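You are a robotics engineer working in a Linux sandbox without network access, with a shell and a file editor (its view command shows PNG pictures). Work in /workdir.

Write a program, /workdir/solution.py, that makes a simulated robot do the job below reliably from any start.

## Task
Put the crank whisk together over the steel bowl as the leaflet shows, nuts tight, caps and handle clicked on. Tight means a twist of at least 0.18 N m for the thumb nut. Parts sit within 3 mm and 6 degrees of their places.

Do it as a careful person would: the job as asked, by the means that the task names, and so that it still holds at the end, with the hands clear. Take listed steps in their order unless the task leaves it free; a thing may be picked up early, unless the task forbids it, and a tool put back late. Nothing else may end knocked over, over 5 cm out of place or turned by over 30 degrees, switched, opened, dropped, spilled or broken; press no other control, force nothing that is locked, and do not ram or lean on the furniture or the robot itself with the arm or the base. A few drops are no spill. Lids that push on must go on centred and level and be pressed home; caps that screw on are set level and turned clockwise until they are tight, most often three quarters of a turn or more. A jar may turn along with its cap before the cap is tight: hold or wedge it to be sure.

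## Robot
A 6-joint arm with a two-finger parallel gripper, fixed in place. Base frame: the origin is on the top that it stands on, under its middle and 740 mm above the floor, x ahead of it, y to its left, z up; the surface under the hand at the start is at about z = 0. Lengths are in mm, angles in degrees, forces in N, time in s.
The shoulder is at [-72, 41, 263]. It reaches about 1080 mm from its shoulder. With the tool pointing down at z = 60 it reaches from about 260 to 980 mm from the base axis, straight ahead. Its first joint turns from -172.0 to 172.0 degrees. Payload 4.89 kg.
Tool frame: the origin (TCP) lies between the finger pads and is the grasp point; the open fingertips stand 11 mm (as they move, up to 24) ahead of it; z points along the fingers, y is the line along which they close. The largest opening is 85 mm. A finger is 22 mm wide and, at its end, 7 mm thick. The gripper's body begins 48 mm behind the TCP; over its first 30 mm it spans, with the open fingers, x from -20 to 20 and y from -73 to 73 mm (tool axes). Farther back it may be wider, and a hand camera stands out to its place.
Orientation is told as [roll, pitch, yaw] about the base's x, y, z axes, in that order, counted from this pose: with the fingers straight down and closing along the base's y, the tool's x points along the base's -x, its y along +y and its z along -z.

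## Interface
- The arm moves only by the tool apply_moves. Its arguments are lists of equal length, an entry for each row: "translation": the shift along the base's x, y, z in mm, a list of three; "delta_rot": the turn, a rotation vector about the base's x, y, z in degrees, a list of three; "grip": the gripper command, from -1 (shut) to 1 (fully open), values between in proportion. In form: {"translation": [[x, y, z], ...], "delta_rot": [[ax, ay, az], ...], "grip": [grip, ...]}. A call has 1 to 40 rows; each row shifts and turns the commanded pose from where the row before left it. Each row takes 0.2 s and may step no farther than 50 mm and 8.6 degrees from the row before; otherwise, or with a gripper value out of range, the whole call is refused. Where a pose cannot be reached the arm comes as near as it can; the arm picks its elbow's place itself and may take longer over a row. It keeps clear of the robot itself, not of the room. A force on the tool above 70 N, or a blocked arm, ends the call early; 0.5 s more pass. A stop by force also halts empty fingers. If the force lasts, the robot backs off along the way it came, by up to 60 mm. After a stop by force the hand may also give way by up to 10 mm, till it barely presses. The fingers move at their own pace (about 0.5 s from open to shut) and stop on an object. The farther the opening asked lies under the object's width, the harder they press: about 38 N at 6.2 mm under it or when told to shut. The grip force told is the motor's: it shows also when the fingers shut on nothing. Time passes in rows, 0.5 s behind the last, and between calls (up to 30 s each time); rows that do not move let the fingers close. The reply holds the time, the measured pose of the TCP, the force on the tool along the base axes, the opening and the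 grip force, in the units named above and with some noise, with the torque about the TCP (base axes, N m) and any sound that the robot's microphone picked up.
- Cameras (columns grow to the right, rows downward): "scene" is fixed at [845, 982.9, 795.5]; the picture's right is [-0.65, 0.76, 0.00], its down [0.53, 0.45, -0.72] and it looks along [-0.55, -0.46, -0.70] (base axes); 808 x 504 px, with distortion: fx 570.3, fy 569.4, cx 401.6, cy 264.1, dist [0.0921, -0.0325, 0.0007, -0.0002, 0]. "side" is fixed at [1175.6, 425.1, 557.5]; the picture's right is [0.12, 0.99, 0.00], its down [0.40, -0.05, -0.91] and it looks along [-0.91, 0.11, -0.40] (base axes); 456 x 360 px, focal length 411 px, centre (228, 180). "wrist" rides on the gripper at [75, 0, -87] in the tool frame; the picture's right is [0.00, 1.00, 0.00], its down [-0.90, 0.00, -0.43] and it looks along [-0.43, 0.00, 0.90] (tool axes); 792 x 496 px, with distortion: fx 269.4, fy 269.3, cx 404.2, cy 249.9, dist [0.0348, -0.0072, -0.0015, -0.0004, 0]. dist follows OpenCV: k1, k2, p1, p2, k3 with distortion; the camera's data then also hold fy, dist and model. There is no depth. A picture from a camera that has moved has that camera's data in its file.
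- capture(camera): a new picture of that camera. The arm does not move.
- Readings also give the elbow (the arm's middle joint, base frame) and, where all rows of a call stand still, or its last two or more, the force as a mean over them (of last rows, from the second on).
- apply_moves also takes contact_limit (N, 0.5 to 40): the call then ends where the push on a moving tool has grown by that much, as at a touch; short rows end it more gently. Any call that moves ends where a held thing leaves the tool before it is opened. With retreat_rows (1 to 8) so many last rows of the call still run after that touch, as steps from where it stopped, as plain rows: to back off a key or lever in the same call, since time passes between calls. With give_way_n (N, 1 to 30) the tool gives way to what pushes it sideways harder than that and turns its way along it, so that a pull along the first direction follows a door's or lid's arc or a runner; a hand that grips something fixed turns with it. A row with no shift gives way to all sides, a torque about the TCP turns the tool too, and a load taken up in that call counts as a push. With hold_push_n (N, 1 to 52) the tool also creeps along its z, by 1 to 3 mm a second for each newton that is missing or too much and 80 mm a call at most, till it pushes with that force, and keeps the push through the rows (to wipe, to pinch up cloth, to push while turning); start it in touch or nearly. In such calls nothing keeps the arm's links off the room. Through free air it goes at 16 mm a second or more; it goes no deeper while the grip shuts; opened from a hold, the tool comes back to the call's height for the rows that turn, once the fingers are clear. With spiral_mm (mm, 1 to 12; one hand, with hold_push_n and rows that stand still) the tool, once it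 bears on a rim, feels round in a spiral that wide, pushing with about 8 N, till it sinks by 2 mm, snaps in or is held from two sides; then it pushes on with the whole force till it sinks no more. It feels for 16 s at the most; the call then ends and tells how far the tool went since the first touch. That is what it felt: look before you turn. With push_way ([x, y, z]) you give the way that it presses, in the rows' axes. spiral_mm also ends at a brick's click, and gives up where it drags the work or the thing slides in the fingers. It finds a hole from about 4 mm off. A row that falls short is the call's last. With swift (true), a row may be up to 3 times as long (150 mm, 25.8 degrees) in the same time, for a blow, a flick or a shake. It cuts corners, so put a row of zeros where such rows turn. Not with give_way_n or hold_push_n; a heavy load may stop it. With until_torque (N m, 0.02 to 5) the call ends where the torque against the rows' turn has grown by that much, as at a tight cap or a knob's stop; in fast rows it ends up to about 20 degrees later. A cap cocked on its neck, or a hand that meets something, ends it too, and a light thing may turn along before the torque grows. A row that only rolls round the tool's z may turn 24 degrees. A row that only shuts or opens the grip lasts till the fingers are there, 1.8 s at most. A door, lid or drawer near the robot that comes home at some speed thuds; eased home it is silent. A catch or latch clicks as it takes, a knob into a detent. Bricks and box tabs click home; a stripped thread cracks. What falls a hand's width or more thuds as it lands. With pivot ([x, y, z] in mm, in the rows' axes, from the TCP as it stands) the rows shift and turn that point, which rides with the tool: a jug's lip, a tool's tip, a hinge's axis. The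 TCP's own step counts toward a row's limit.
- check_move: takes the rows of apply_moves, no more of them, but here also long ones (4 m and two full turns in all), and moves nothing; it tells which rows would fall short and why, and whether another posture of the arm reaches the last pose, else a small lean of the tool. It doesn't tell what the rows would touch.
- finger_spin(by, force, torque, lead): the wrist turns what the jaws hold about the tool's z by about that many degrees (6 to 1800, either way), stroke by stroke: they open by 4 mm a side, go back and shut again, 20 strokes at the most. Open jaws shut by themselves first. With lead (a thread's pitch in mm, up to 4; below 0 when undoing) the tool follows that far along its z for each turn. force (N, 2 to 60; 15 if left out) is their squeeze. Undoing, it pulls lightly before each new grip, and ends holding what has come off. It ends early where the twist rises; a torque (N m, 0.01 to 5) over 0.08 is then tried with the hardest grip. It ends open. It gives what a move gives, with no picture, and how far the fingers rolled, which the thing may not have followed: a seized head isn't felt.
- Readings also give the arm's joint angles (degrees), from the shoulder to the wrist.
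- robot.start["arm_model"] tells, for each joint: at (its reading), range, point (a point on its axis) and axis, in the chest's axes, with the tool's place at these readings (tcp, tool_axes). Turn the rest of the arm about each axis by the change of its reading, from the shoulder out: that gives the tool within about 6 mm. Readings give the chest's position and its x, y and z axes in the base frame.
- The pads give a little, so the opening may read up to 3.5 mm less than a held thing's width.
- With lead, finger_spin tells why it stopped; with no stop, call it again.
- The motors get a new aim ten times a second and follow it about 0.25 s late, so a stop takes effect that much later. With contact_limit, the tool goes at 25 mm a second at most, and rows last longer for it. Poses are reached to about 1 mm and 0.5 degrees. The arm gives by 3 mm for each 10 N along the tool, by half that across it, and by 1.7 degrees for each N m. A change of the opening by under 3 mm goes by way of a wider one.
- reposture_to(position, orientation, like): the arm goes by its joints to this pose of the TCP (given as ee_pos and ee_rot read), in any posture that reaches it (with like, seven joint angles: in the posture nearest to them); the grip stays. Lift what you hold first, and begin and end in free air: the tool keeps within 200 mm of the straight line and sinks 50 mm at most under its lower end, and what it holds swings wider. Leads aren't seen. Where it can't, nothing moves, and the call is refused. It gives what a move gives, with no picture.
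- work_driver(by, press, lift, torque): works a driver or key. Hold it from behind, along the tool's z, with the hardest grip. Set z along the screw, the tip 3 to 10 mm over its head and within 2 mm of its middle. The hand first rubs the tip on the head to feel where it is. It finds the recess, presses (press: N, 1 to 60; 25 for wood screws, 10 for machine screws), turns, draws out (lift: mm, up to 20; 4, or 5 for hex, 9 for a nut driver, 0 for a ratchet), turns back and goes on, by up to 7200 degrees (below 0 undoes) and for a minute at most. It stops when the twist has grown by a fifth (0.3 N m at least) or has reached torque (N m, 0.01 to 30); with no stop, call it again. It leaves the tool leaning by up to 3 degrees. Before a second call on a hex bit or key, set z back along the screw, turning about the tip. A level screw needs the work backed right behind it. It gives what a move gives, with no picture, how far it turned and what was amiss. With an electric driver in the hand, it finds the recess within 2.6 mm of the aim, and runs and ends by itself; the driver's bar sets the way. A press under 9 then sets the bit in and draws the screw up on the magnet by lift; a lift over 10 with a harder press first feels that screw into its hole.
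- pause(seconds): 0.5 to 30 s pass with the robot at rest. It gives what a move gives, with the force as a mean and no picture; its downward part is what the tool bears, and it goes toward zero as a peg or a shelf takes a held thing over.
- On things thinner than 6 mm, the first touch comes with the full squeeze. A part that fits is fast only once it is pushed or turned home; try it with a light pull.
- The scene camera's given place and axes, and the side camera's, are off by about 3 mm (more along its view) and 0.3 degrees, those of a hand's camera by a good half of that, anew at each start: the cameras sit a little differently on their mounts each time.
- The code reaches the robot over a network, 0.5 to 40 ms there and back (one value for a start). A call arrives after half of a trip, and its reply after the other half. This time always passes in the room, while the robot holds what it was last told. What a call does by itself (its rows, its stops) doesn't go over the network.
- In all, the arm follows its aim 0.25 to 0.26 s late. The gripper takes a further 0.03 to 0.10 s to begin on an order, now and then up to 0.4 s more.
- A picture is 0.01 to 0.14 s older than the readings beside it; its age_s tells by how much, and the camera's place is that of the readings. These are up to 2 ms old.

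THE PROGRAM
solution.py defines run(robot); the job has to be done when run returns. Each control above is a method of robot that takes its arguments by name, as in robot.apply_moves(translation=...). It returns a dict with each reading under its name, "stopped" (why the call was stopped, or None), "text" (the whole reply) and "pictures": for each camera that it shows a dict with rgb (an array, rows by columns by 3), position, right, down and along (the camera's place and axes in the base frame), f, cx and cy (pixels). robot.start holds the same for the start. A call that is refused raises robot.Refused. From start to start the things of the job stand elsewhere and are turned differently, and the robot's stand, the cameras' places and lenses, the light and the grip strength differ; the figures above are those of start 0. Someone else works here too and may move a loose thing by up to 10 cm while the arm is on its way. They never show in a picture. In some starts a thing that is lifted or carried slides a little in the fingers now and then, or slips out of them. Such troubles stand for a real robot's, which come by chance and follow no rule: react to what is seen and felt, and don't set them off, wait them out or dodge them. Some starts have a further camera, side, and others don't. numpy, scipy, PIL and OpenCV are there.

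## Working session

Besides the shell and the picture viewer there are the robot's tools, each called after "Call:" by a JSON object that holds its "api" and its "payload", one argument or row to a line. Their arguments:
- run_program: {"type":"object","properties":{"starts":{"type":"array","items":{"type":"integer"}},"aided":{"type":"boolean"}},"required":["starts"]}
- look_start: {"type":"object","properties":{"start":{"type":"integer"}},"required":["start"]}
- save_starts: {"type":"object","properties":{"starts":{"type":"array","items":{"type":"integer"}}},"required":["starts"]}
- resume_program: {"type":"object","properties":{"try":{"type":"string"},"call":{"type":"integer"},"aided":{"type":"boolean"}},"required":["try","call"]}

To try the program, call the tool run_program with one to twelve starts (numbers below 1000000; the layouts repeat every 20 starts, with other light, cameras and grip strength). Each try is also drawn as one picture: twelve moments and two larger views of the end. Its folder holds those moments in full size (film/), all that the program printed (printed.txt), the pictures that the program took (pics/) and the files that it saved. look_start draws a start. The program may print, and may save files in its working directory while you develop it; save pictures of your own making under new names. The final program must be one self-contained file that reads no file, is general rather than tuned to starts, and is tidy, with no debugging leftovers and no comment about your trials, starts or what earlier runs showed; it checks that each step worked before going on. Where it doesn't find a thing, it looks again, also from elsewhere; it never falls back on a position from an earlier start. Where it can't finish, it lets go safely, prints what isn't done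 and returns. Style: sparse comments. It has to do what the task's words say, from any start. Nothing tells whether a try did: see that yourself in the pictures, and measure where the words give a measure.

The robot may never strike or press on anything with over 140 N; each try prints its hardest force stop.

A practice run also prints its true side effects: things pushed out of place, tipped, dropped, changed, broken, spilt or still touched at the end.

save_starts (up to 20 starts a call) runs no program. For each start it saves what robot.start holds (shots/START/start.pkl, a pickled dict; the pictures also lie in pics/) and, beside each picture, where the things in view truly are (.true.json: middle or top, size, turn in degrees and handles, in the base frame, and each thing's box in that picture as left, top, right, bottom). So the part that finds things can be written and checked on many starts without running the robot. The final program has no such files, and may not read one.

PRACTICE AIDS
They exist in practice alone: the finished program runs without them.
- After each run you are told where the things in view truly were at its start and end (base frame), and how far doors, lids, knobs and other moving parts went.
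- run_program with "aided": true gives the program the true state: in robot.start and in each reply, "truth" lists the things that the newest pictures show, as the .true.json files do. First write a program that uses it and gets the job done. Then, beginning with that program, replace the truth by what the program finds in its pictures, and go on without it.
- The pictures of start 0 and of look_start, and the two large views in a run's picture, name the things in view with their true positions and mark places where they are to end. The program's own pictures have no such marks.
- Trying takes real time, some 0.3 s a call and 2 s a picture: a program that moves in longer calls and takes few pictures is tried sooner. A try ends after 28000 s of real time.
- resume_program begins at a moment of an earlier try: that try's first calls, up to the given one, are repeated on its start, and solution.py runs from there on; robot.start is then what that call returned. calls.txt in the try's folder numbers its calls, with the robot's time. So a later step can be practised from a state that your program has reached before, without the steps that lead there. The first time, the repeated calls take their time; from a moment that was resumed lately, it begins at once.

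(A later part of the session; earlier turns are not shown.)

Call:
{"api": "run_program", "payload": {
  "starts": [130,131,132,133,134,135,136,137,138,139]
}}

```text
start 130: the program ran to its end; ended at 1264 s after 669 calls; force stops 0; side effects: none; picture: runs/045_start130/film.png
truly, at the start (base frame, mm): whisk stand middle [361.0, 124.0, 79.0], turned 0.0 degrees; bowl ring middle [352.0, -62.0, 6.0], turned -117.0 degrees; footed steel bowl middle [-29.0, 273.0, 52.0], turned -71.0 degrees; gear bridge middle [382.0, 291.0, 37.0], turned 180.0 degrees; spacer middle [790.0, 114.0, 20.0], turned 121.0 degrees; wire whisk middle [803.0, 215.0, 22.0], turned -85.0 degrees; small gear middle [871.0, 161.0, 9.0], turned -65.0 degrees; spacer middle [574.0, 194.0, 20.0], turned -97.0 degrees; wire whisk middle [708.0, 7.0, 22.0], turned 150.0 degrees; small gear middle [760.0, -151.0, 9.0], turned 164.0 degrees; crank gear middle [778.0, 433.0, 32.0], turned -22.0 degrees; sugar funnel middle [784.0, 305.0, 116.0], turned 0.0 degrees; thumb nut middle [533.0, -25.0, 8.0], turned 153.0 degrees; spindle cap middle [463.0, -2.0, 7.0], turned -142.0 degrees; thumb nut middle [470.0, -87.0, 8.0], turned -96.0 degrees; spindle cap middle [896.0, 48.0, 7.0], turned 57.0 degrees
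truly, at the end (base frame, mm): whisk stand middle [404.0, 115.0, 79.0], turned -8.0 degrees; bowl ring middle [404.0, 116.0, 24.0], turned -64.0 degrees; footed steel bowl middle [404.0, 114.0, 70.0], turned -148.0 degrees; gear bridge middle [409.0, 142.0, 169.0], turned -8.0 degrees; spacer middle [531.0, 97.0, 113.0], turned 124.0 degrees; wire whisk middle [447.0, 109.0, 111.0], turned -7.0 degrees; small gear middle [447.0, 109.0, 158.0], turned -73.0 degrees; spacer middle [277.0, 133.0, 113.0], turned 162.0 degrees; wire whisk middle [363.0, 120.0, 111.0], turned 46.0 degrees; small gear middle [363.0, 120.0, 158.0], turned 177.0 degrees; crank gear middle [420.0, 113.0, 181.0], turned -6.0 degrees; sugar funnel middle [413.0, 177.0, 148.0], turned 62.0 degrees; thumb nut middle [278.0, 133.0, 153.0], turned 48.0 degrees; spindle cap middle [447.0, 109.0, 175.0], turned -69.0 degrees; thumb nut middle [531.0, 96.0, 153.0], turned -93.0 degrees; spindle cap middle [363.0, 120.0, 175.0], turned 60.0 degrees
Setbacks on the way: nut: the nut slipped out of the fingers.

start 131: the program ran to its end; ended at 1521 s after 883 calls; force stops 0; side effects: none; picture: runs/045_start131/film.png
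truly, at the start (base frame, mm): whisk stand middle [295.0, -345.0, 79.0], turned -90.0 degrees; bowl ring middle [248.0, -66.0, 6.0], turned -66.0 degrees; footed steel bowl middle [450.0, 30.0, 52.0], turned 91.0 degrees; gear bridge middle [444.0, -294.0, 37.0], turned -92.0 degrees; spacer middle [335.0, -605.0, 20.0], turned 98.0 degrees; wire whisk middle [187.0, -521.0, 22.0], turned 29.0 degrees; small gear middle [17.0, -647.0, 9.0], turned 17.0 degrees; spacer middle [284.0, -877.0, 20.0], turned 76.0 degrees; wire whisk middle [373.0, -775.0, 22.0], turned -66.0 degrees; small gear middle [192.0, -640.0, 9.0], turned -151.0 degrees; crank gear middle [376.0, -691.0, 32.0], turned 111.0 degrees; sugar funnel middle [480.0, -716.0, 116.0], turned -93.0 degrees; thumb nut middle [182.0, -264.0, 8.0], turned -124.0 degrees; spindle cap middle [145.0, -628.0, 7.0], turned 49.0 degrees; thumb nut middle [256.0, -696.0, 8.0], turned -68.0 degrees; spindle cap middle [346.0, -548.0, 7.0], turned -180.0 degrees
truly, at the end (base frame, mm): whisk stand middle [294.0, -345.0, 79.0], turned -90.0 degrees; bowl ring middle [296.0, -344.0, 24.0], turned -176.0 degrees; footed steel bowl middle [296.0, -344.0, 70.0], turned 11.0 degrees; gear bridge middle [322.0, -345.0, 169.0], turned -90.0 degrees; spacer middle [295.0, -473.0, 113.0], turned 98.0 degrees; wire whisk middle [295.0, -302.0, 111.0], turned 101.0 degrees; small gear middle [295.0, -302.0, 158.0], turned 28.0 degrees; spacer middle [294.0, -216.0, 113.0], turned 87.0 degrees; wire whisk middle [295.0, -388.0, 111.0], turned 28.0 degrees; small gear middle [295.0, -387.0, 158.0], turned 148.0 degrees; crank gear middle [294.0, -360.0, 181.0], turned -91.0 degrees; sugar funnel middle [359.0, -345.0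, 148.0], turned -33.0 degrees; thumb nut middle [294.0, -217.0, 153.0], turned 153.0 degrees; spindle cap middle [295.0, -302.0, 175.0], turned 60.0 degrees; thumb nut middle [295.0, -473.0, 153.0], turned -78.0 degrees; spindle cap middle [295.0, -388.0, 175.0], turned -149.0 degrees
Setbacks on the way: clearing: it does not come up freely; nut: no way there; nut: no way there; nut: no way there; nut: the grasp missed; nut: it does not come up freely; whisk: it is not where it was; whisk: it is not where it was.

start 132: the program ran to its end; ended at 1229 s after 634 calls; force stops 0; side effects: none; picture: runs/045_start132/film.png
truly, at the start (base frame, mm): whisk stand middle [312.0, 137.0, 79.0], turned -97.0 degrees; bowl ring middle [121.0, 203.0, 6.0], turned -19.0 degrees; footed steel bowl middle [72.0, 416.0, 52.0], turned -17.0 degrees; gear bridge middle [391.0, 395.0, 37.0], turned 8.0 degrees; spacer middle [941.0, 173.0, 20.0], turned -158.0 degrees; wire whisk middle [675.0, 484.0, 22.0], turned -64.0 degrees; small gear middle [773.0, 16.0, 9.0], turned 172.0 degrees; spacer middle [516.0, 193.0, 20.0], turned 76.0 degrees; wire whisk middle [649.0, 79.0, 22.0], turned 9.0 degrees; small gear middle [920.0, 382.0, 9.0], turned -170.0 degrees; crank gear middle [502.0, 82.0, 32.0], turned -150.0 degrees; sugar funnel middle [822.0, 400.0, 116.0], turned -4.0 degrees; thumb nut middle [466.0, 210.0, 8.0], turned 178.0 degrees; spindle cap middle [728.0, 314.0, 7.0], turned -29.0 degrees; thumb nut middle [786.0, 176.0, 8.0], turned 76.0 degrees; spindle cap middle [808.0, 309.0, 7.0], turned 50.0 degrees
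truly, at the end (base frame, mm): whisk stand middle [310.0, 138.0, 79.0], turned -97.0 degrees; bowl ring middle [311.0, 139.0, 24.0], turned -90.0 degrees; footed steel bowl middle [311.0, 138.0, 70.0], turned -143.0 degrees; gear bridge middle [338.0, 135.0, 169.0], turned -97.0 degrees; spacer middle [326.0, 264.0, 113.0], turned -105.0 degrees; wire whisk middle [306.0, 96.0, 111.0], turned -123.0 degrees; small gear middle [317.0, 181.0, 158.0], turned -105.0 degrees; spacer middle [295.0, 11.0, 113.0], turned 19.0 degrees; wire whisk middle [317.0, 181.0, 111.0], turned -46.0 degrees; small gear middle [306.0, 96.0, 158.0], turned 164.0 degrees; crank gear middle [309.0, 124.0, 181.0], turned -96.0 degrees; sugar funnel middle [374.0, 131.0, 148.0], turned -31.0 degrees; thumb nut middle [326.0, 265.0, 153.0], turned -65.0 degrees; spindle cap middle [317.0, 181.0, 175.0], turned 164.0 degrees; thumb nut middle [295.0, 11.0, 153.0], turned 48.0 degrees; spindle cap middle [306.0, 96.0, 175.0], turned -137.0 degrees

start 133: the program ran to its end; ended at 1305 s after 737 calls; force stops 0; side effects: none; picture: runs/045_start133/film.png
truly, at the start (base frame, mm): whisk stand middle [176.0, 599.0, 79.0], turned -6.0 degrees; bowl ring middle [115.0, 777.0, 6.0], turned -67.0 degrees; footed steel bowl middle [445.0, 836.0, 52.0], turned -89.0 degrees; gear bridge middle [455.0, 562.0, 37.0], turned -84.0 degrees; spacer middle [486.0, 367.0, 20.0], turned 172.0 degrees; wire whisk middle [570.0, 257.0, 22.0], turned 111.0 degrees; small gear middle [192.0, 83.0, 9.0], turned 170.0 degrees; spacer middle [262.0, 123.0, 20.0], turned -172.0 degrees; wire whisk middle [364.0, 21.0, 22.0], turned -93.0 degrees; small gear middle [121.0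, 321.0, 9.0], turned 88.0 degrees; crank gear middle [273.0, 430.0, 32.0], turned 87.0 degrees; sugar funnel middle [466.0, 115.0, 116.0], turned -87.0 degrees; thumb nut middle [227.0, 262.0, 8.0], turned 85.0 degrees; spindle cap middle [316.0, 177.0, 7.0], turned -139.0 degrees; thumb nut middle [542.0, 199.0, 8.0], turned 88.0 degrees; spindle cap middle [167.0, 237.0, 7.0], turned 47.0 degrees
truly, at the end (base frame, mm): whisk stand middle [176.0, 598.0, 79.0], turned -6.0 degrees; bowl ring middle [176.0, 599.0, 24.0], turned -82.0 degrees; footed steel bowl middle [177.0, 598.0, 70.0], turned -135.0 degrees; gear bridge middle [179.0, 626.0, 169.0], turned -6.0 degrees; spacer middle [303.0, 586.0, 113.0], turned 116.0 degrees; wire whisk middle [217.0, 594.0, 111.0], turned -118.0 degrees; small gear middle [217.0, 594.0, 158.0], turned 171.0 degrees; spacer middle [49.0, 612.0, 113.0], turned -135.0 degrees; wire whisk middle [134.0, 602.0, 111.0], turned -28.0 degrees; small gear middle [134.0, 602.0, 158.0], turned 20.0 degrees; crank gear middle [191.0, 597.0, 181.0], turned -6.0 degrees; sugar funnel middle [182.0, 661.0, 148.0], turned -12.0 degrees; thumb nut middle [303.0, 585.0, 153.0], turned 83.0 degrees; spindle cap middle [134.0, 602.0, 175.0], turned -135.0 degrees; thumb nut middle [49.0, 611.0, 153.0], turned -177.0 degrees; spindle cap middle [217.0, 594.0, 175.0], turned 11.0 degrees
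Setbacks on the way: ring: the ring slipped out of the fingers; spacer: the grasp missed; gear: no way there.

start 134: the program ran to its end; ended at 1253 s after 701 calls; force stops 0; side effects: none; picture: runs/045_start134/film.png
truly, at the start (base frame, mm): whisk stand middle [438.0, 126.0, 79.0], turned 0.0 degrees; bowl ring middle [282.0, -58.0, 6.0], turned 64.0 degrees; footed steel bowl middle [64.0, 273.0, 52.0], turned 125.0 degrees; gear bridge middle [404.0, 293.0, 37.0], turned 174.0 degrees; spacer middle [731.0, 485.0, 20.0], turned 96.0 degrees; wire whisk middle [915.0, 137.0, 22.0], turned 17.0 degrees; small gear middle [970.0, 271.0, 9.0], turned -55.0 degrees; spacer middle [608.0, -92.0, 20.0], turned 97.0 degrees; wire whisk middle [645.0, -11.0, 22.0], turned -158.0 degrees; small gear middle [757.0, 160.0, 9.0], turned 101.0 degrees; crank gear middle [828.0, -98.0, 32.0], turned 108.0 degrees; sugar funnel middle [834.0, 301.0, 116.0], turned 1.0 degrees; thumb nut middle [701.0, 149.0, 8.0], turned -44.0 degrees; spindle cap middle [436.0, -31.0, 7.0], turned -30.0 degrees; thumb nut middle [696.0, 211.0, 8.0], turned -140.0 degrees; spindle cap middle [860.0, 64.0, 7.0], turned -82.0 degrees
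truly, at the end (base frame, mm): whisk stand middle [438.0, 126.0, 79.0], turned 0.0 degrees; bowl ring middle [438.0, 126.0, 24.0], turned 123.0 degrees; footed steel bowl middle [438.0, 125.0, 70.0], turned 84.0 degrees; gear bridge middle [438.0, 153.0, 170.0], turned 0.0 degrees; spacer middle [311.0, 125.0, 113.0], turned 154.0 degrees; wire whisk middle [480.0, 126.0, 111.0], turned -105.0 degrees; small gear middle [480.0, 126.0, 158.0], turned 64.0 degrees; spacer middle [566.0, 126.0, 113.0], turned 59.0 degrees; wire whisk middle [397.0, 125.0, 111.0], turned -138.0 degrees; small gear middle [397.0, 125.0, 158.0], turned 104.0 degrees; crank gear middle [453.0, 125.0, 181.0], turned 0.0 degrees; sugar funnel middle [438.0, 189.0, 149.0], turned 71.0 degrees; thumb nut middle [566.0, 126.0, 153.0], turned -115.0 degrees; spindle cap middle [480.0, 126.0, 175.0], turned -119.0 degrees; thumb nut middle [310.0, 125.0, 153.0], turned -121.0 degrees; spindle cap middle [397.0, 125.0, 175.0], turned -71.0 degrees

start 135: the program ran to its end; ended at 1297 s after 701 calls; force stops 0; side effects: none; picture: runs/045_start135/film.png
truly, at the start (base frame, mm): whisk stand middle [142.0, -324.0, 79.0], turned -166.0 degrees; bowl ring middle [211.0, -76.0, 6.0], turned -80.0 degrees; footed steel bowl middle [478.0, -17.0, 52.0], turned 173.0 degrees; gear bridge middle [447.0, -331.0, 37.0], turned -98.0 degrees; spacer middle [26.0, -616.0, 20.0], turned -123.0 degrees; wire whisk middle [311.0, -721.0, 22.0], turned -175.0 degrees; small gear middle [46.0, -497.0, 9.0], turned 39.0 degrees; spacer middle [109.0, -730.0, 20.0], turned 174.0 degrees; wire whisk middle [257.0, -843.0, 22.0], turned -5.0 degrees; small gear middle [83.0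, -574.0, 9.0], turned -94.0 degrees; crank gear middle [43.0, -768.0, 32.0], turned 99.0 degrees; sugar funnel middle [436.0, -765.0, 116.0], turned -107.0 degrees; thumb nut middle [286.0, -488.0, 8.0], turned 87.0 degrees; spindle cap middle [254.0, -558.0, 7.0], turned -145.0 degrees; thumb nut middle [223.0, -704.0, 8.0], turned -140.0 degrees; spindle cap middle [302.0, -571.0, 7.0], turned 109.0 degrees
truly, at the end (base frame, mm): whisk stand middle [236.0, -291.0, 79.0], turned -168.0 degrees; bowl ring middle [235.0, -291.0, 24.0], turned -128.0 degrees; footed steel bowl middle [236.0, -292.0, 70.0], turned 66.0 degrees; gear bridge middle [242.0, -319.0, 169.0], turned -167.0 degrees; spacer middle [360.0, -264.0, 113.0], turned -32.0 degrees; wire whisk middle [276.0, -282.0, 111.0], turned 133.0 degrees; small gear middle [195.0, -301.0, 158.0], turned -34.0 degrees; spacer middle [111.0, -319.0, 113.0], turned 177.0 degrees; wire whisk middle [196.0, -301.0, 111.0], turned 159.0 degrees; small gear middle [276.0, -282.0, 158.0], turned 0.0 degrees; crank gear middle [221.0, -295.0, 181.0], turned -169.0 degrees; sugar funnel middle [250.0, -355.0, 148.0], turned -114.0 degrees; thumb nut middle [111.0, -319.0, 153.0], turned -20.0 degrees; spindle cap middle [196.0, -301.0, 175.0], turned 148.0 degrees; thumb nut middle [361.0, -264.0, 153.0], turned 166.0 degrees; spindle cap middle [276.0, -282.0, 175.0], turned 121.0 degrees

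start 136: the program ran to its end; ended at 1488 s after 849 calls; force stops 0; side effects: none; picture: runs/045_start136/film.png
truly, at the start (base frame, mm): whisk stand middle [3.0, 405.0, 79.0], turned 46.0 degrees; bowl ring middle [-175.0, 185.0, 6.0], turned 15.0 degrees; footed steel bowl middle [-432.0, 329.0, 52.0], turned -36.0 degrees; gear bridge middle [-140.0, 478.0, 37.0], turned 48.0 degrees; spacer middle [419.0, 521.0, 20.0], turned 138.0 degrees; wire whisk middle [98.0, 656.0, 62.0], turned -160.0 degrees; small gear middle [227.0, 477.0, 9.0], turned -139.0 degrees; spacer middle [353.0, 509.0, 20.0], turned -35.0 degrees; wire whisk middle [307.0, 772.0, 22.0], turned 134.0 degrees; small gear middle [138.0, 931.0, 9.0], turned 81.0 degrees; crank gear middle [28.0, 855.0, 32.0], turned 138.0 degrees; sugar funnel middle [163.0, 806.0, 116.0], turned 45.0 degrees; thumb nut middle [270.0, 447.0, 8.0], turned -14.0 degrees; spindle cap middle [319.0, 600.0, 7.0], turned -173.0 degrees; thumb nut middle [171.0, 357.0, 8.0], turned 13.0 degrees; spindle cap middle [412.0, 657.0, 7.0], turned -80.0 degrees
truly, at the end (base frame, mm): whisk stand middle [35.0, 461.0, 79.0], turned 55.0 degrees; bowl ring middle [35.0, 460.0, 24.0], turned -17.0 degrees; footed steel bowl middle [35.0, 461.0, 70.0], turned -88.0 degrees; gear bridge middle [13.0, 477.0, 169.0], turned 55.0 degrees; spacer middle [-39.0, 357.0, 113.0], turned -171.0 degrees; wire whisk middle [59.0, 495.0, 111.0], turned -75.0 degrees; small gear middle [10.0, 427.0, 158.0], turned -147.0 degrees; spacer middle [109.0, 566.0, 113.0], turned -5.0 degrees; wire whisk middle [10.0, 427.0, 111.0], turned -134.0 degrees; small gear middle [59.0, 495.0, 158.0], turned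 151.0 degrees; crank gear middle [44.0, 474.0, 181.0], turned 55.0 degrees; sugar funnel middle [-17.0, 499.0, 148.0], turned 104.0 degrees; thumb nut middle [-39.0, 357.0, 153.0], turned 71.0 degrees; spindle cap middle [10.0, 427.0, 175.0], turned -153.0 degrees; thumb nut middle [109.0, 565.0, 153.0], turned -36.0 degrees; spindle cap middle [59.0, 495.0, 175.0], turned -61.0 degrees
Setbacks on the way: ring: the ring slipped out of the fingers; whisk: it is not where it was; handle: the handle slipped out of the fingers.

start 137: the program ran to its end; ended at 1343 s after 773 calls; force stops 0; side effects: none; picture: runs/045_start137/film.png
truly, at the start (base frame, mm): whisk stand middle [427.0, 236.0, 79.0], turned 1.0 degrees; bowl ring middle [158.0, 190.0, 6.0], turned -16.0 degrees; footed steel bowl middle [89.0, 396.0, 52.0], turned -8.0 degrees; gear bridge middle [433.0, 424.0, 37.0], turned 0.0 degrees; spacer middle [629.0, -9.0, 20.0], turned -95.0 degrees; wire whisk middle [809.0, 342.0, 26.0], turned 133.0 degrees; small gear middle [827.0, -57.0, 9.0], turned -98.0 degrees; spacer middle [930.0, 368.0, 20.0], turned 125.0 degrees; wire whisk middle [683.0, -62.0, 23.0], turned 123.0 degrees; small gear middle [663.0, 148.0, 9.0], turned 103.0 degrees; crank gear middle [828.0, 152.0, 32.0], turned -134.0 degrees; sugar funnel middle [822.0, 412.0, 116.0], turned 1.0 degrees; thumb nut middle [743.0, 215.0, 8.0], turned 156.0 degrees; spindle cap middle [698.0, -2.0, 7.0], turned 103.0 degrees; thumb nut middle [678.0, 294.0, 8.0], turned 106.0 degrees; spindle cap middle [842.0, 321.0, 7.0], turned -180.0 degrees
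truly, at the end (base frame, mm): whisk stand middle [426.0, 234.0, 79.0], turned 1.0 degrees; bowl ring middle [426.0, 234.0, 24.0], turned -47.0 degrees; footed steel bowl middle [425.0, 233.0, 70.0], turned -57.0 degrees; gear bridge middle [425.0, 262.0, 170.0], turned 1.0 degrees; spacer middle [298.0, 232.0, 113.0], turned -35.0 degrees; wire whisk middle [468.0, 235.0, 111.0], turned 161.0 degrees; small gear middle [468.0, 235.0, 158.0], turned -93.0 degrees; spacer middle [554.0, 237.0, 113.0], turned -139.0 degrees; wire whisk middle [384.0, 234.0, 111.0], turned 87.0 degrees; small gear middle [384.0, 234.0, 158.0], turned 74.0 degrees; crank gear middle [441.0, 235.0, 181.0], turned 1.0 degrees; sugar funnel middle [424.0, 299.0, 149.0], turned 67.0 degrees; thumb nut middle [298.0, 232.0, 153.0], turned 127.0 degrees; spindle cap middle [384.0, 234.0, 175.0], turned 174.0 degrees; thumb nut middle [554.0, 237.0, 153.0], turned 11.0 degrees; spindle cap middle [468.0, 235.0, 175.0], turned 82.0 degrees
Setbacks on the way: ring: the ring sits askew; nut: the nut slipped out of the fingers.

start 138: the program ran to its end; ended at 1167 s after 628 calls; force stops 0; side effects: none; picture: runs/045_start138/film.png
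truly, at the start (base frame, mm): whisk stand middle [455.0, 60.0, 79.0], turned 70.0 degrees; bowl ring middle [163.0, 252.0, 6.0], turned 14.0 degrees; footed steel bowl middle [70.0, 500.0, 52.0], turned -32.0 degrees; gear bridge middle [412.0, 410.0, 37.0], turned 2.0 degrees; spacer middle [506.0, 286.0, 20.0], turned -18.0 degrees; wire whisk middle [863.0, 191.0, 22.0], turned -8.0 degrees; small gear middle [908.0, 164.0, 9.0], turned -126.0 degrees; spacer middle [962.0, 238.0, 20.0], turned -164.0 degrees; wire whisk middle [826.0, 233.0, 22.0], turned 175.0 degrees; small gear middle [660.0, 146.0, 9.0], turned -101.0 degrees; crank gear middle [731.0, 12.0, 32.0], turned -106.0 degrees; sugar funnel middle [854.0, 415.0, 116.0], turned 3.0 degrees; thumb nut middle [901.0, 253.0, 8.0], turned 150.0 degrees; spindle cap middle [776.0, 246.0, 7.0], turned 135.0 degrees; thumb nut middle [836.0, 78.0, 8.0], turned 8.0 degrees; spindle cap middle [549.0, 267.0, 7.0], turned 171.0 degrees
truly, at the end (base frame, mm): whisk stand middle [453.0, 60.0, 79.0], turned 70.0 degrees; bowl ring middle [453.0, 60.0, 24.0], turned -37.0 degrees; footed steel bowl middle [454.0, 60.0, 70.0], turned -111.0 degrees; gear bridge middle [479.0, 51.0, 170.0], turned -110.0 degrees; spacer middle [409.0, -60.0, 113.0], turned -57.0 degrees; wire whisk middle [468.0, 100.0, 111.0], turned -69.0 degrees; small gear middle [468.0, 100.0, 158.0], turned -68.0 degrees; spacer middle [497.0, 181.0, 113.0], turned -134.0 degrees; wire whisk middle [439.0, 20.0, 111.0], turned 153.0 degrees; small gear middle [439.0, 20.0, 158.0], turned 20.0 degrees; crank gear middle [448.0, 46.0, 181.0], turned -111.0 degrees; sugar funnel middle [515.0, 38.0, 149.0], turned -37.0 degrees;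 thumb nut middle [497.0, 181.0, 153.0], turned 113.0 degrees; spindle cap middle [468.0, 100.0, 175.0], turned 174.0 degrees; thumb nut middle [410.0, -60.0, 153.0], turned -95.0 degrees; spindle cap middle [439.0, 20.0, 175.0], turned -70.0 degrees

start 139: the program ran to its end; ended at 1324 s after 738 calls; force stops 0; side effects: none; picture: runs/045_start139/film.png
truly, at the start (base frame, mm): whisk stand middle [427.0, 86.0, 79.0], turned 18.0 degrees; bowl ring middle [167.0, 203.0, 6.0], turned 20.0 degrees; footed steel bowl middle [151.0, 428.0, 52.0], turned -1.0 degrees; gear bridge middle [514.0, 332.0, 37.0], turned -178.0 degrees; spacer middle [793.0, 113.0, 20.0], turned 23.0 degrees; wire whisk middle [910.0, 361.0, 22.0], turned -64.0 degrees; small gear middle [806.0, 601.0, 9.0], turned -93.0 degrees; spacer middle [663.0, 231.0, 20.0], turned 143.0 degrees; wire whisk middle [778.0, 279.0, 22.0], turned 18.0 degrees; small gear middle [730.0, 94.0, 9.0], turned -51.0 degrees; crank gear middle [962.0, 133.0, 32.0], turned 24.0 degrees; sugar funnel middle [835.0, 455.0, 116.0], turned 0.0 degrees; thumb nut middle [723.0, 621.0, 8.0], turned 167.0 degrees; spindle cap middle [700.0, 298.0, 7.0], turned -76.0 degrees; thumb nut middle [639.0, 164.0, 8.0], turned 70.0 degrees; spindle cap middle [829.0, 332.0, 7.0], turned 157.0 degrees
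truly, at the end (base frame, mm): whisk stand middle [426.0, 87.0, 79.0], turned 18.0 degrees; bowl ring middle [426.0, 87.0, 24.0], turned -67.0 degrees; footed steel bowl middle [426.0, 86.0, 70.0], turned -92.0 degrees; gear bridge middle [435.0, 60.0, 170.0], turned -162.0 degrees; spacer middle [548.0, 127.0, 113.0], turned 21.0 degrees; wire whisk middle [467.0, 99.0, 111.0], turned -113.0 degrees; small gear middle [387.0, 72.0, 158.0], turned -94.0 degrees; spacer middle [304.0, 46.0, 113.0], turned 101.0 degrees; wire whisk middle [387.0, 72.0, 111.0], turned -21.0 degrees; small gear middle [467.0, 99.0, 158.0], turned -43.0 degrees; crank gear middle [413.0, 81.0, 181.0], turned -161.0 degrees; sugar funnel middle [447.0, 26.0, 149.0], turned 28.0 degrees; thumb nut middle [305.0, 46.0, 153.0], turned 85.0 degrees; spindle cap middle [467.0, 99.0, 175.0], turned -88.0 degrees; thumb nut middle [548.0, 127.0, 153.0], turned 171.0 degrees; spindle cap middle [387.0, 72.0, 175.0], turned 106.0 degrees
Setbacks on the way: ring: it did not stay in its place.
```

```bash
cd /workdir; cat ends.py; python3 ends.py 045; ls runs/045_start131; head -5 runs/045_start131/calls.txt
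```

```text
# ends.py RUN: the two large end views of every try, cropped round the assembly
import sys,glob,cv2,numpy as np
ims=[]
for d in sorted(glob.glob(f'/workdir/runs/{sys.argv[1]}_start*')):
    fs=sorted(glob.glob(d+'/pics/*_wrist.png'),key=lambda f:int(f.split('/')[-1].split('_')[0]))[-14:]
    best=None
    for f in fs:
        im=cv2.imread(f); b,g,r=im.astype(int).transpose(2,0,1); m=(r>1.9*g)&(r>1.9*b)&(r>50)
        if m.sum()>50:
            y,x=np.median(np.argwhere(m),0).astype(int); s=m.sum()*(1 if 90<y<330 and 130<x<660 else .2)
            if best is None or s>best[0]: best=(s,im,y,x)
    if best is None: continue
    s,im,y,x=best; y=np.clip(y-150,0,im.shape[0]-300); x=np.clip(x-160,0,im.shape[1]-320); c=im[y:y+300,x:x+320].copy(); cv2.putText(c,d.split('start')[-1],(3,18),0,.7,(0,255,0),2); ims.append(c)
while len(ims)%5: ims.append(ims[0]*0)
cv2.imwrite('/workdir/v/a.png',np.vstack([np.hstack(ims[i:i+5]) for i in range(0,len(ims),5)]))
calls.txt
film
film.png
pics
printed.txt
solution.py
1 1.6 s apply_moves
2 1.6 s check_move
3 7.7 s apply_moves
4 7.8 s capture
5 7.8 s check_move
```

View /workdir/v/a.png

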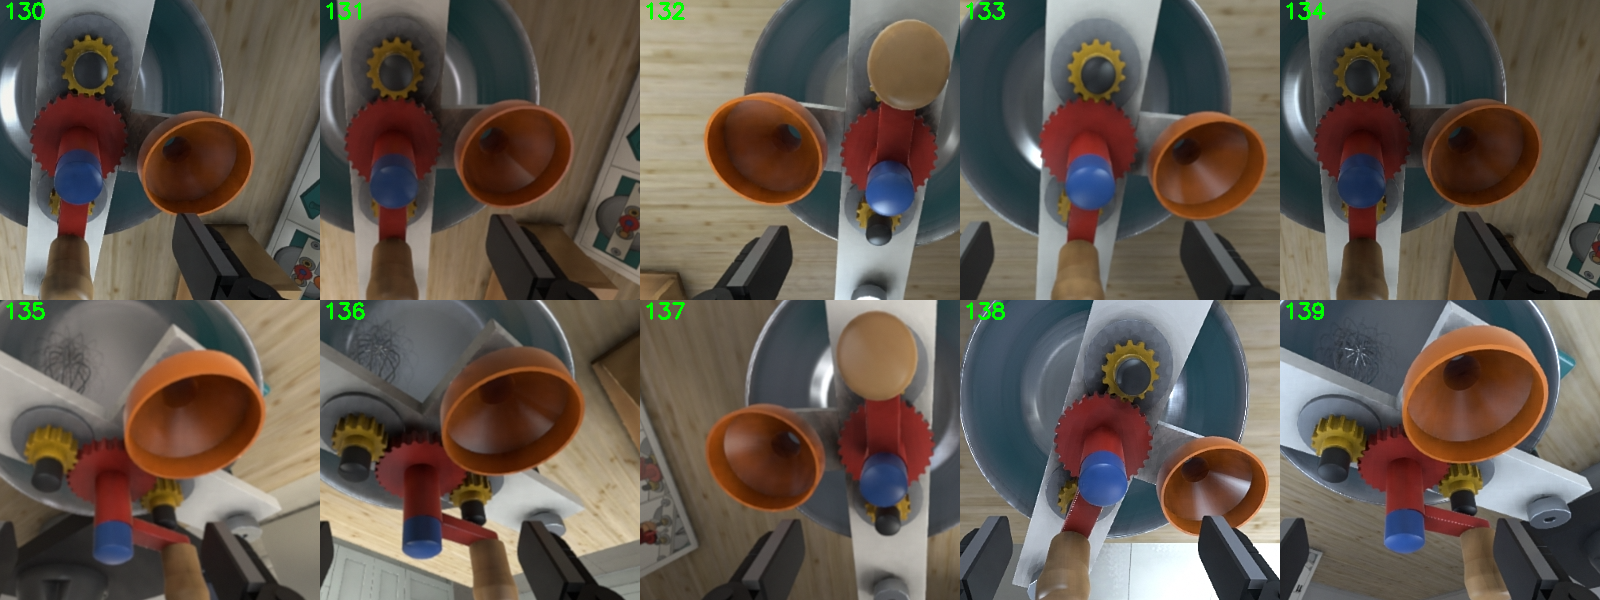

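```bash
cd /workdir; cat fp.py; ls runs/045_start131/pics | grep wrist.png | head -60 | tr '\n' ' '; sed -n 1,30p solution.py; cat src/e_arm.py src/f_room.py
```

```text
# fp.py RUN cols scale first last [step]: wrist pictures of a final-build run with tool poses
from dev import *
import json,os
def fpics(run):
    d=f'/workdir/runs/{run}/pics'; names=sorted(f[:-5] for f in os.listdir(d) if f.endswith('wrist.json'))
    names.sort(key=lambda n:int(n.split('_')[0])); out=[]
    for n in names:
        j=json.load(open(f'{d}/{n}.json')); j['rgb']=cv2.imread(f'{d}/{n}.png')[...,::-1]; j['name']=n; out.append(j)
    return out
MOUNT=nominal()
if __name__=='__main__':
    P=fpics(sys.argv[1]); ims=[]
    for i,j in enumerate(P):
        k=int(j['name'].split('_')[0])
        if int(sys.argv[4])<=k<=int(sys.argv[5]):
            t=View(j).fixed@MOUNT.inverse(); print(j['name'],t.p.round(),t.axis.round(2))
            im=cv2.resize(j['rgb'][...,::-1],None,fx=float(sys.argv[3]),fy=float(sys.argv[3]),interpolation=cv2.INTER_AREA).copy(); cv2.putText(im,str(k),(3,16),0,.6,(0,255,0),2); ims.append(im)
    sheet(ims,int(sys.argv[2]))
000_wrist.png 005_wrist.png 008_wrist.png 012_wrist.png 015_wrist.png 021_wrist.png 025_wrist.png 029_wrist.png 033_wrist.png 038_wrist.png 041_wrist.png 045_wrist.png 049_wrist.png 052_wrist.png 056_wrist.png 059_wrist.png 063_wrist.png 067_wrist.png 071_wrist.png 074_wrist.png 078_wrist.png 082_wrist.png 085_wrist.png 090_wrist.png 095_wrist.png 104_wrist.png 107_wrist.png 110_wrist.png 114_wrist.png 118_wrist.png 134_wrist.png 140_wrist.png 150_wrist.png 154_wrist.png 157_wrist.png 160_wrist.png 165_wrist.png 170_wrist.png 176_wrist.png 192_wrist.png 195_wrist.png 198_wrist.png 201_wrist.png 229_wrist.png 232_wrist.png 235_wrist.png 267_wrist.png 270_wrist.png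 274_wrist.png 278_wrist.png 284_wrist.png 289_wrist.png 298_wrist.png 302_wrist.png 308_wrist.png 314_wrist.png 333_wrist.png 337_wrist.png 343_wrist.png 348_wrist.png """Assembles the crank whisk over the steel bowl, in the order of the leaflet. Millimetres and degrees."""
import collections
import contextlib
import functools
import itertools

import cv2
import numpy as np
from scipy import ndimage, sparse
from scipy.sparse.csgraph import dijkstra
from scipy.spatial.transform import Rotation

X, Y, Z = np.eye(3)
ZERO = np.zeros(3)
DOWN = np.diag([-1.0, 1.0, -1.0])


class Trouble(Exception):
    """A step did not go as meant."""


class Missing(Exception):
    """Something that the job needs is nowhere to be seen."""


# ---------------------------------------------------------------- geometry

def norm(v):
    return np.sqrt(np.einsum("...i,...i", v, v))



# ---------------------------------------------------------------- the arm

SHOULDER = np.array([60.0, 0.0, 263.0])
UPPER_ARM, FOREARM, WRIST_ASIDE, WRIST_AHEAD, HAND_LENGTH = 425.0, 392.0, 134.0, 100.0, 242.0
JOINT_RANGE = np.array([[-168, 168], [-90, 110], [12, 161], [-60, 268], [18, 162], [-171, 171]])
MOUNT_PLATE = box((-115, 160), (-215, 135), (0, 100))
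BASE_COLUMN = rod(78, 100, 335, SHOULDER[0])
POLE = rod(29, 100, 1200, -85, -170)
ELBOW_LID = 38 * circle(6)


def leeway(q):
    return np.minimum(q - JOINT_RANGE[:, 0], JOINT_RANGE[:, 1] - q).min()


def posture(tool, slack=0.0):
    """The joint angles for a pose of the tool, elbow up, or None if it is out of range."""
    wrist = tool.p - HAND_LENGTH * tool.axis - SHOULDER
    if np.hypot(*wrist[:2]) < WRIST_ASIDE + 15:
        return None
    swing = bearing(wrist) - np.degrees(np.arcsin(WRIST_ASIDE / np.hypot(*wrist[:2])))
    out, left = heading(swing), heading(swing + 90)
    ahead = unit(cross(tool.axis, left))
    x, z = (wrist - WRIST_AHEAD * ahead) @ np.c_[out, Z]
    bend = np.arccos(np.clip((x * x + z * z - UPPER_ARM ** 2 - FOREARM ** 2) / (2 * UPPER_ARM * FOREARM), -1, 1))
    lift = np.arctan2(x, z) - np.arctan2(FOREARM * np.sin(bend), UPPER_ARM + FOREARM * np.cos(bend))
    q = np.degrees([np.radians(swing), lift, bend, lift + bend - np.arctan2(-ahead[2], ahead @ out), np.arccos(tool.axis @ left),
                    np.arctan2(tool.R[:, 0] @ cross(ahead, tool.axis), -tool.R[:, 0] @ ahead)])
    return q if leeway(q) >= -slack else None


def skeleton(q):
    """The tool's pose at these joint angles, and balls (x, y, z, radius) along the upper arm, forearm and wrist."""
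    out, left = heading(q[0]), heading(q[0] + 90)
    pitch = q[1] + q[2] - q[3]
    upper, fore, ahead, down = (out * np.sin(a) + Z * np.cos(a) for a in np.radians([q[1], q[1] + q[2], pitch + 90, pitch + 180]))
    elbow = SHOULDER + UPPER_ARM * upper
    end = elbow + FOREARM * fore
    wrist = end + WRIST_ASIDE * left + WRIST_AHEAD * ahead
    axis = left * np.cos(np.radians(q[4])) + down * np.sin(np.radians(q[4]))
    x = turn(q[5] * axis) @ -ahead

    def balls(a, b, count, radius):
        return np.append(a, radius) + np.outer(np.arange(count) / (count - 1), np.append(b - a, 0))

    lid = np.c_[elbow + 187 * left + ELBOW_LID @ [out, Z, left], np.full(len(ELBOW_LID), 22)]
    return (Pose(wrist + HAND_LENGTH * axis, np.c_[x, cross(axis, x), axis]),
            np.vstack([balls(SHOULDER + 138 * left, elbow + 138 * left, 9, 58), balls(elbow + 60 * left, elbow + 105 * left, 3, 57), lid]),
            balls(elbow + 7 * left, end + 7 * left, 10, 50),
            np.vstack([balls(end - 10 * left, end + WRIST_ASIDE * left, 4, 50), balls(wrist - 115 * ahead, wrist, 4, 48),
                       balls(wrist - 20 * axis, wrist + 90 * axis, 4, 46)]))


def line(a, b, gap=15.0):
    count = int(max(norm(b.p - a.p) / gap, norm(turn_vector(b.R @ a.R.T)) / 8)) + 1
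    return [a.toward(b, (i + 1) / count) for i in range(count)]


class Arm:
    """Turns poses into rows and keeps track of the commanded pose."""

    def __init__(self, robot):
        self.robot, self.reply = robot, robot.start
        self.aim, self.opening, self.heard = self.tool, self.width, ""
        self.held, self.span, self.lost = None, 0.0, None

    @property
    def tool(self):
        return Pose(self.reply["ee_pos"], Rotation.from_euler("xyz", self.reply["ee_rot"], degrees=True).as_matrix() @ DOWN)

    pose = tool

    @property
    def width(self):
        return float(np.clip(self.reply["grip_width"], 0, 85))

    def rows(self, poses):
        """The rows through these poses, rounded as the robot takes them, and where they end."""
        shifts, turns, at = [], [], self.aim
        for pose in poses:
            shifts.append((pose.p - at.p).round(1))
            turns.append(turn_vector(pose.R @ at.R.T).round(2))
            at = at.nudged(np.r_[shifts[-1], turns[-1]])
        grip = float(np.clip(self.opening / 42.5 - 1, -1, 1))
        return dict(translation=np.array(shifts).tolist(), delta_rot=np.array(turns).tolist(), grip=[grip] * len(poses)), at

    def take(self, reply, aim=None):
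        self.reply = reply
        self.heard += reply["text"]
        note(reply)  #D
        self.aim = self.tool if aim is None or reply["stopped"] or norm(aim.p - self.tool.p) > 12 else aim
        if self.held is not None and (self.width < 0.6 or "left the tool" in (reply["stopped"] or "")):
            self.lost = self.let_go(None)
            raise Trouble(f"the {self.lost.kind} slipped out of the fingers")
        if self.held is not None and self.width < self.span - 12:
            thing, self.span = self.held, self.width
            thing.pose, thing.fell = thing.pose.shifted(min(self.tool.p[2] - 14 - thing.skin[:, 2].max(), 0) * Z), True
            raise Trouble(f"the {thing.kind} slid down and hangs by its top")
        return reply

    def let_go(self, host):
        thing, self.held = self.held, None
        thing.hand_over(host)
        return thing

    def send(self, poses, **options):
        rows, end = self.rows(poses)
        return self.take(self.robot.apply_moves(**rows, **options), None if "hold_push_n" in options else end)

    def reaches(self, poses):
        picks = np.unique(np.linspace(0, len(poses) - 1, 40).round().astype(int))
        try:
            verdict = self.robot.check_move(**self.rows([poses[i] for i in picks])[0])
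            if verdict.get("would fall short"): log("   short:", verdict["text"][:200])  #D
            return not verdict.get("would fall short")
        except self.robot.Refused:
            return True

    def follow(self, poses, step, **options):
        """Goes through the poses, easing in and out, at step mm a row (one number, or one for each pose)."""
        steps, poses = np.broadcast_to(step, len(poses)), [self.aim, *poses]
        marks = np.cumsum([0] + [max(norm(b.p - a.p) / step, norm(turn_vector(b.R @ a.R.T)) / np.clip(step / 3, 2, 8), 1e-6)
                                 for a, b, step in zip(poses, poses[1:], steps)])
        ramp = 2 if steps.max() > 6 else 0
        count = int(np.ceil(marks[-1])) + ramp
        pace = np.minimum(np.minimum(np.arange(count) + 0.5, count - np.arange(count) - 0.5) / max(ramp, 0.5), 1)
        places = np.minimum(np.interp(np.cumsum(pace) / pace.sum() * marks[-1], marks, np.arange(len(poses))), len(poses) - 1.000001)
        rows = [poses[int(place)].toward(poses[int(place) + 1], place % 1) for place in places]
        for first in range(0, count, 40):
            batch = rows[first:first + 40]
            stopped = self.send(batch, **options)["stopped"]
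            if stopped or norm(self.tool.p - batch[-1].p) > 12 or angle_between(self.tool.axis, batch[-1].axis) > 3:
                raise Trouble(f"the arm stopped on its way ({stopped or 'it fell short'})")

    def feel(self, goal, limit, step=4.0):
        """Goes straight to a pose unless something is in the way; tells whether it got there."""
        return not self.send(line(self.aim, goal, step)[:40], contact_limit=limit)["stopped"] and norm(self.tool.p - goal.p) < 5

    def settle(self, goal, within=0.5):
        """Corrects the pose till the measured one is over the goal, or the tool bears on something."""
        for attempt in range(10):
            error = self.tool.p - goal.p
            there = norm(error[:2]) < within and abs(error[2]) < 2 * within + 0.3 and norm(turn_vector(self.tool.R @ goal.R.T)) < 0.4
            if there or norm(np.array(self.reply["force"])) > 7:
                return
            drift = self.tool.p - self.aim.p
            self.aim = Pose(self.aim.p + np.where(np.abs(drift) > 1.3, 0.8, 0.35) * drift, self.tool.R)
            if not self.feel(goal.shifted(0.2 * heading(137 * attempt)), 10, 3):
                return

    def grip(self, opening):
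        self.opening = opening
        return self.send([self.aim])

    def press(self, force, rows=5, **options):
        return self.send([self.aim] * rows, hold_push_n=force, push_way=[0, 0, -1], **options)

    def ease(self):
        """Takes the push off the tool."""
        self.follow([self.aim.shifted(0.2 * np.clip(self.reply["force"][2], 0.5, 30) * Z)], 2)
        self.aim = self.tool


# ---------------------------------------------------------------- keeping clear

def with_margin(gap, margin):
    """A gap less its margin, most of which may be given up where there is no other way."""
    return max(gap - margin, gap / margin - 0.25) if gap > 0 else gap - margin


class Clearance:
    """Tells how far the arm, the hand and its load stay from the table, the robot and the given solids."""
    BODY, POST = Obstacles([BASE_COLUMN, POLE]), Obstacles([POLE])

    def __init__(self, solids, width, load=None):
        self.obstacles = Obstacles([MOUNT_PLATE, *solids])
        self.fingers, self.hand = hand_skin(round(width))
        self.load = load

    def of_hand(self, tool):
        fingers, hand = tool.out(self.fingers), tool.out(self.hand)
        if fingers[:, 2].min() < 0.7:
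            return -1.0
        gap = min(self.obstacles.gap(fingers) - 1, with_margin(self.obstacles.gap(hand), 4), hand[:, 2].min() - 4)
        if self.load is not None:
            load = tool.out(self.load)
            gap = min(gap, self.obstacles.gap(load) - 2, load[:, 2].min() - 2)
        return gap

    def of_arm(self, q):
        tool, upper, fore, wrist = skeleton(q)
        balls = np.vstack([upper[2:], fore, wrist])
        hand = np.vstack([tool.out(self.hand[::5]), *([] if self.load is None else [tool.out(self.load[::5])])])
        outer = np.vstack([np.c_[hand, np.zeros(len(hand))], wrist])
        inner = np.vstack([upper[:9], fore[:5]])
        own = (norm(outer[:, None, :3] - inner[:, :3]) - outer[:, None, 3] - inner[:, 3]).min()
        return min(with_margin(self.obstacles.gap(balls[:, :3], balls[:, 3]), 8), (balls[:, 2] - balls[:, 3]).min() - 8, own,
                   self.BODY.gap(outer[:, :3], outer[:, 3]), self.POST.gap(balls[3:, :3], balls[3:, 3]))

    def strain(self, poses):
        """How tight a short way is; infinite where it is blocked or out of reach."""
        total, last = 0.0, None
        for tool in poses:
            q = posture(tool)
            if q is None or (last is not None and np.abs(q - last).max() > 45):
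                return np.inf
            gap, last = min(self.of_hand(tool), self.of_arm(q)), q
            if gap < 0:
                return np.inf
            total += 12 / (gap + 1) + 4 / (leeway(q) + 3)
        return total / len(poses)

    def gap(self, tool):
        q = posture(tool, 30)
        return -99.0 if q is None else min(self.of_hand(tool), self.of_arm(q), 10 * leeway(q))

    def lowest(self, tool):
        return min(tool.out(points)[:, 2].min() for points in (self.fingers, self.hand, self.load) if points is not None)


class Lattice:
    """Poses round the joints' straight way from start to goal: shifted to the sides, and to several heights."""
    ASIDE, LEVELS = np.arange(-200, 201, 50.0), np.array([40, 70, 105, 140, 175, 210, 250, 290, 340, 400])

    def __init__(self, clearance, start, goal):
        first, last = posture(start, np.inf), posture(goal, np.inf)
        count = int(np.abs((last - first) * [2, 2, 1.5, 1, 1, 0.7]).max() / 7) + 2
        self.clearance, self.spine = clearance, [start, *(skeleton(q)[0] for q in np.linspace(first, last, count + 1)[1:-1]), goal]
        lows = np.array([clearance.lowest(tool) for tool in self.spine])
        self.levels = np.unique([*self.LEVELS[np.abs(self.LEVELS[:, None] - lows[[0, -1]]).min(1) > 12], *lows[[0, -1]]])
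        chord = flat(goal.p - start.p)
        aside = unit(cross(Z, chord) if norm(chord) > 60 else flat(goal.p - SHOULDER))
        ground = np.array([tool.p - low * Z for tool, low in zip(self.spine, lows)])[:, None] + self.ASIDE[:, None] * aside
        self.places = ground[:, :, None] + self.levels[:, None] * Z
        self.nodes = np.arange(self.places[..., 0].size).reshape(self.places.shape[:3])
        self.ends = [self.nodes[i, len(self.ASIDE) // 2, np.searchsorted(self.levels, lows[i])] for i in (0, -1)]

    def pose(self, node):
        index = np.unravel_index(node, self.nodes.shape)
        return Pose(self.places[index], self.spine[index[0]].R)

    def links(self):
        """The nodes at both ends of each link, and its length, in which turning counts too."""
        padded = np.pad(self.nodes, 1, constant_values=-1)
        pairs = np.hstack([[self.nodes.ravel(), np.roll(padded, shift, (0, 1, 2))[1:-1, 1:-1, 1:-1].ravel()]
                           for shift in itertools.product((0, -1), (-1, 0, 1), (-1, 0, 1)) if any(shift)])
        a, b = pairs[:, pairs[1] >= 0]
        turned_by = np.cumsum([0] + [norm(turn_vector(u.R @ v.R.T)) for u, v in zip(self.spine, self.spine[1:])])
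        spots = np.c_[self.places.reshape(-1, 3), np.repeat(3 * turned_by, self.nodes[0].size)]
        return a, b, norm(spots[b] - spots[a]) + 1

    def way(self, tolls):
        """The cheapest clear way with the gap before each of its poses, or None; gaps are worked out only where needed."""
        (a, b, lengths), (start, goal) = self.links(), self.ends
        gaps = np.full(self.nodes.size, np.nan)
        gaps[start] = self.clearance.gap(self.pose(start))
        least, guesses, narrows = min(gaps[start] - 0.5, 0), np.full(self.nodes.size, 99.0), np.full(len(a), np.nan)

        def price(gap):
            return np.where(gap < least, np.inf, (np.maximum(25 - gap, 0) / 5) ** 3)

        for _ in range(200):
            gap = np.where(np.isnan(gaps), guesses, gaps)
            rates = tolls.ravel() + price(gap)
            weights = lengths * (1 + (rates[a] + rates[b]) / 2 + price(np.nan_to_num(narrows, nan=99.0)))
            cost, before = dijkstra(sparse.csr_matrix((weights, (a, b)), 2 * gaps.shape), indices=start, return_predecessors=True)
            if cost[goal] == np.inf:
                return None
            path = [goal]
            while path[0] != start:
                path.insert(0, before[path[0]])
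            fresh = [node for node in path if np.isnan(gaps[node])]
            for node in fresh:
                gaps[node] = self.clearance.gap(self.pose(node))
                if gaps[node] < 20 and self.clearance.of_hand(self.pose(node)) <= gaps[node]:
                    below = slice(node - node % len(self.levels), node)
                    guesses[below] = np.minimum(guesses[below], max(gaps[node], 1))
            if fresh:
                continue
            used = [np.flatnonzero((a == u) & (b == v))[0] for u, v in zip(path, path[1:])]
            unsure = [i for i in used if np.isnan(narrows[i]) and gaps[a[i]] + gaps[b[i]] < lengths[i] + 10]
            for i in unsure:
                narrows[i] = min(map(self.clearance.gap, line(self.pose(a[i]), self.pose(b[i]), 10)))
            if all(narrows[i] > min(gaps[a[i]], gaps[b[i]], 25) - 3 and narrows[i] >= least for i in unsure):
                return [self.pose(node) for node in path[1:]], np.fmin(np.minimum(gaps[a], gaps[b]), narrows)[used]
        return None
```

```bash
cd /workdir; python3 fp.py 045_start131 3 0.55 118 176; sed -n 118,150p runs/045_start131/calls.txt | tr '\n' ';'; ls runs/045_start131/pics | grep wrist.png | sed -n 61,110p | cut -d_ -f1 | tr '\n' ' '; grep -h "site\|clearing\|TROUBLE\|plan nut" runs/0{38,39}_start*/log.txt | head -0; for d in runs/0[23]*_start{11,31,51,71,91}; do [ -f $d/log.txt ] && echo $d && grep "site\|TROUBLE\|plan nut" $d/log.txt | cut -c1-100; done
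```

```text
118_wrist [ 293. -105.   93.] [-0.35 -0.12 -0.93]
134_wrist [ 269. -111.   33.] [-0.35 -0.13 -0.93]
140_wrist [ 247. -352.   80.] [ 0.    0.37 -0.93]
150_wrist [ 244. -374.  111.] [-0.01  0.37 -0.93]
154_wrist [ 294. -366.  130.] [-0. -0. -1.]
157_wrist [ 313. -363.  128.] [-0.3  0.3 -0.9]
160_wrist [ 322. -345.  129.] [-0.43  0.   -0.9 ]
165_wrist [450. 139. 164.] [ 0.   -0.21 -0.98]
170_wrist [450. 127. 104.] [-0.   -0.2  -0.98]
176_wrist [ 390. -328.  159.] [-0.2  -0.04 -0.98]
118 200.8 s apply_moves;119 201.5 s apply_moves;120 202.3 s apply_moves;121 204.2 s apply_moves;122 205.5 s apply_moves;123 206.2 s apply_moves;124 207.2 s apply_moves;125 207.2 s check_move;126 209.3 s apply_moves;127 209.3 s capture;128 209.5 s check_move;129 211.1 s apply_moves;130 211.1 s capture;131 211.2 s check_move;132 215.7 s apply_moves;133 215.7 s capture;134 215.9 s check_move;135 218.0 s apply_moves;136 218.0 s capture;137 218.5 s check_move;138 224.1 s apply_moves;139 224.1 s check_move;140 224.1 s capture;141 224.9 s apply_moves;142 228.7 s apply_moves;143 229.4 s apply_moves;144 230.5 s apply_moves;145 230.5 s capture;146 233.2 s apply_moves;147 233.8 s check_move;148 239.6 s apply_moves;149 239.6 s check_move;150 239.6 s capture;361 365 369 374 393 407 418 421 424 427 430 434 441 446 458 462 468 477 480 483 488 493 498 517 520 523 526 531 538 543 556 560 564 567 570 573 576 579 583 588 593 600 603 607 610 613 616 619 623 635 runs/025_start11
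  plan nut 0.00 0.00 28 46 2.18 ([0.0 0.0 70.0])
  plan nut 0.00 21.48 28 38 28.27 ([0.0 0.0 70.0])
TROUBLE no way there
  plan nut 0.00 12.78 28 38 29.23 ([0.0 0.0 70.0])
  plan nut 0.00 0.00 28 46 2.38 ([0.0 0.0 70.0])
runs/027_start11
  site whisk None 4.39
  site nut 2.48 29.14
  plan nut 0.00 8.00 28 46 2.48 ([0.0 0.0 40.0])
  site cap None 1.86
TROUBLE test drop
  plan nut 0.00 0.00 28 46 2.18 ([0.0 0.0 40.0])
TROUBLE test drop
  plan nut 0.00 0.00 28 46 2.20 ([0.0 0.0 40.0])
  plan nut 0.00 0.00 28 46 3.00 ([0.0 0.0 40.0])
TROUBLE test drop
runs/030_start31
  site whisk None 4.27
  site nut 2.50 29.72
  plan nut 0.00 8.00 28 46 2.50 ([0.0 0.0 40.0])
  site cap None 2.21
  plan nut 0.00 0.00 28 46 2.18 ([0.0 0.0 40.0])
  plan nut 0.00 0.00 28 46 2.33 ([0.0 0.0 40.0])
TROUBLE it is not where it was 
runs/033_start51
  site whisk None 4.27
  site nut 2.51 29.96
  plan nut 0.00 8.00 28 46 2.51 ([0.0 0.0 40.0])
  site cap None 2.82
TROUBLE the grasp missed 
  plan nut 0.00 0.00 28 46 2.18 ([0.0 0.0 40.0])
  plan nut 0.00 0.00 28 46 2.33 ([0.0 0.0 40.0])
runs/036_start71
  site whisk None 4.29
  site nut 2.50 30.12
  plan nut 0.00 8.00 28 46 2.50 ([0.0 0.0 40.0])
  site cap None 1.87
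TROUBLE the grasp missed 
  plan nut 0.00 0.00 28 46 2.18 ([0.0 0.0 40.0])
  plan nut 0.00 0.00 28 46 2.33 ([0.0 0.0 40.0])
runs/039_start91
  site whisk None 4.27
  site nut 2.48 29.93
  plan nut 0.00 8.00 28 46 2.48 ([0.0 0.0 40.0])
  site cap None 1.85
  plan nut 0.00 0.00 28 46 2.18 ([0.0 0.0 40.0])
  plan nut 0.00 0.00 28 46 2.33 ([0.0 0.0 40.0])
TROUBLE it is not where it was 
TROUBLE the gear slipped out of the fingers 
TROUBLE the gear slipped out of the fingers 
```

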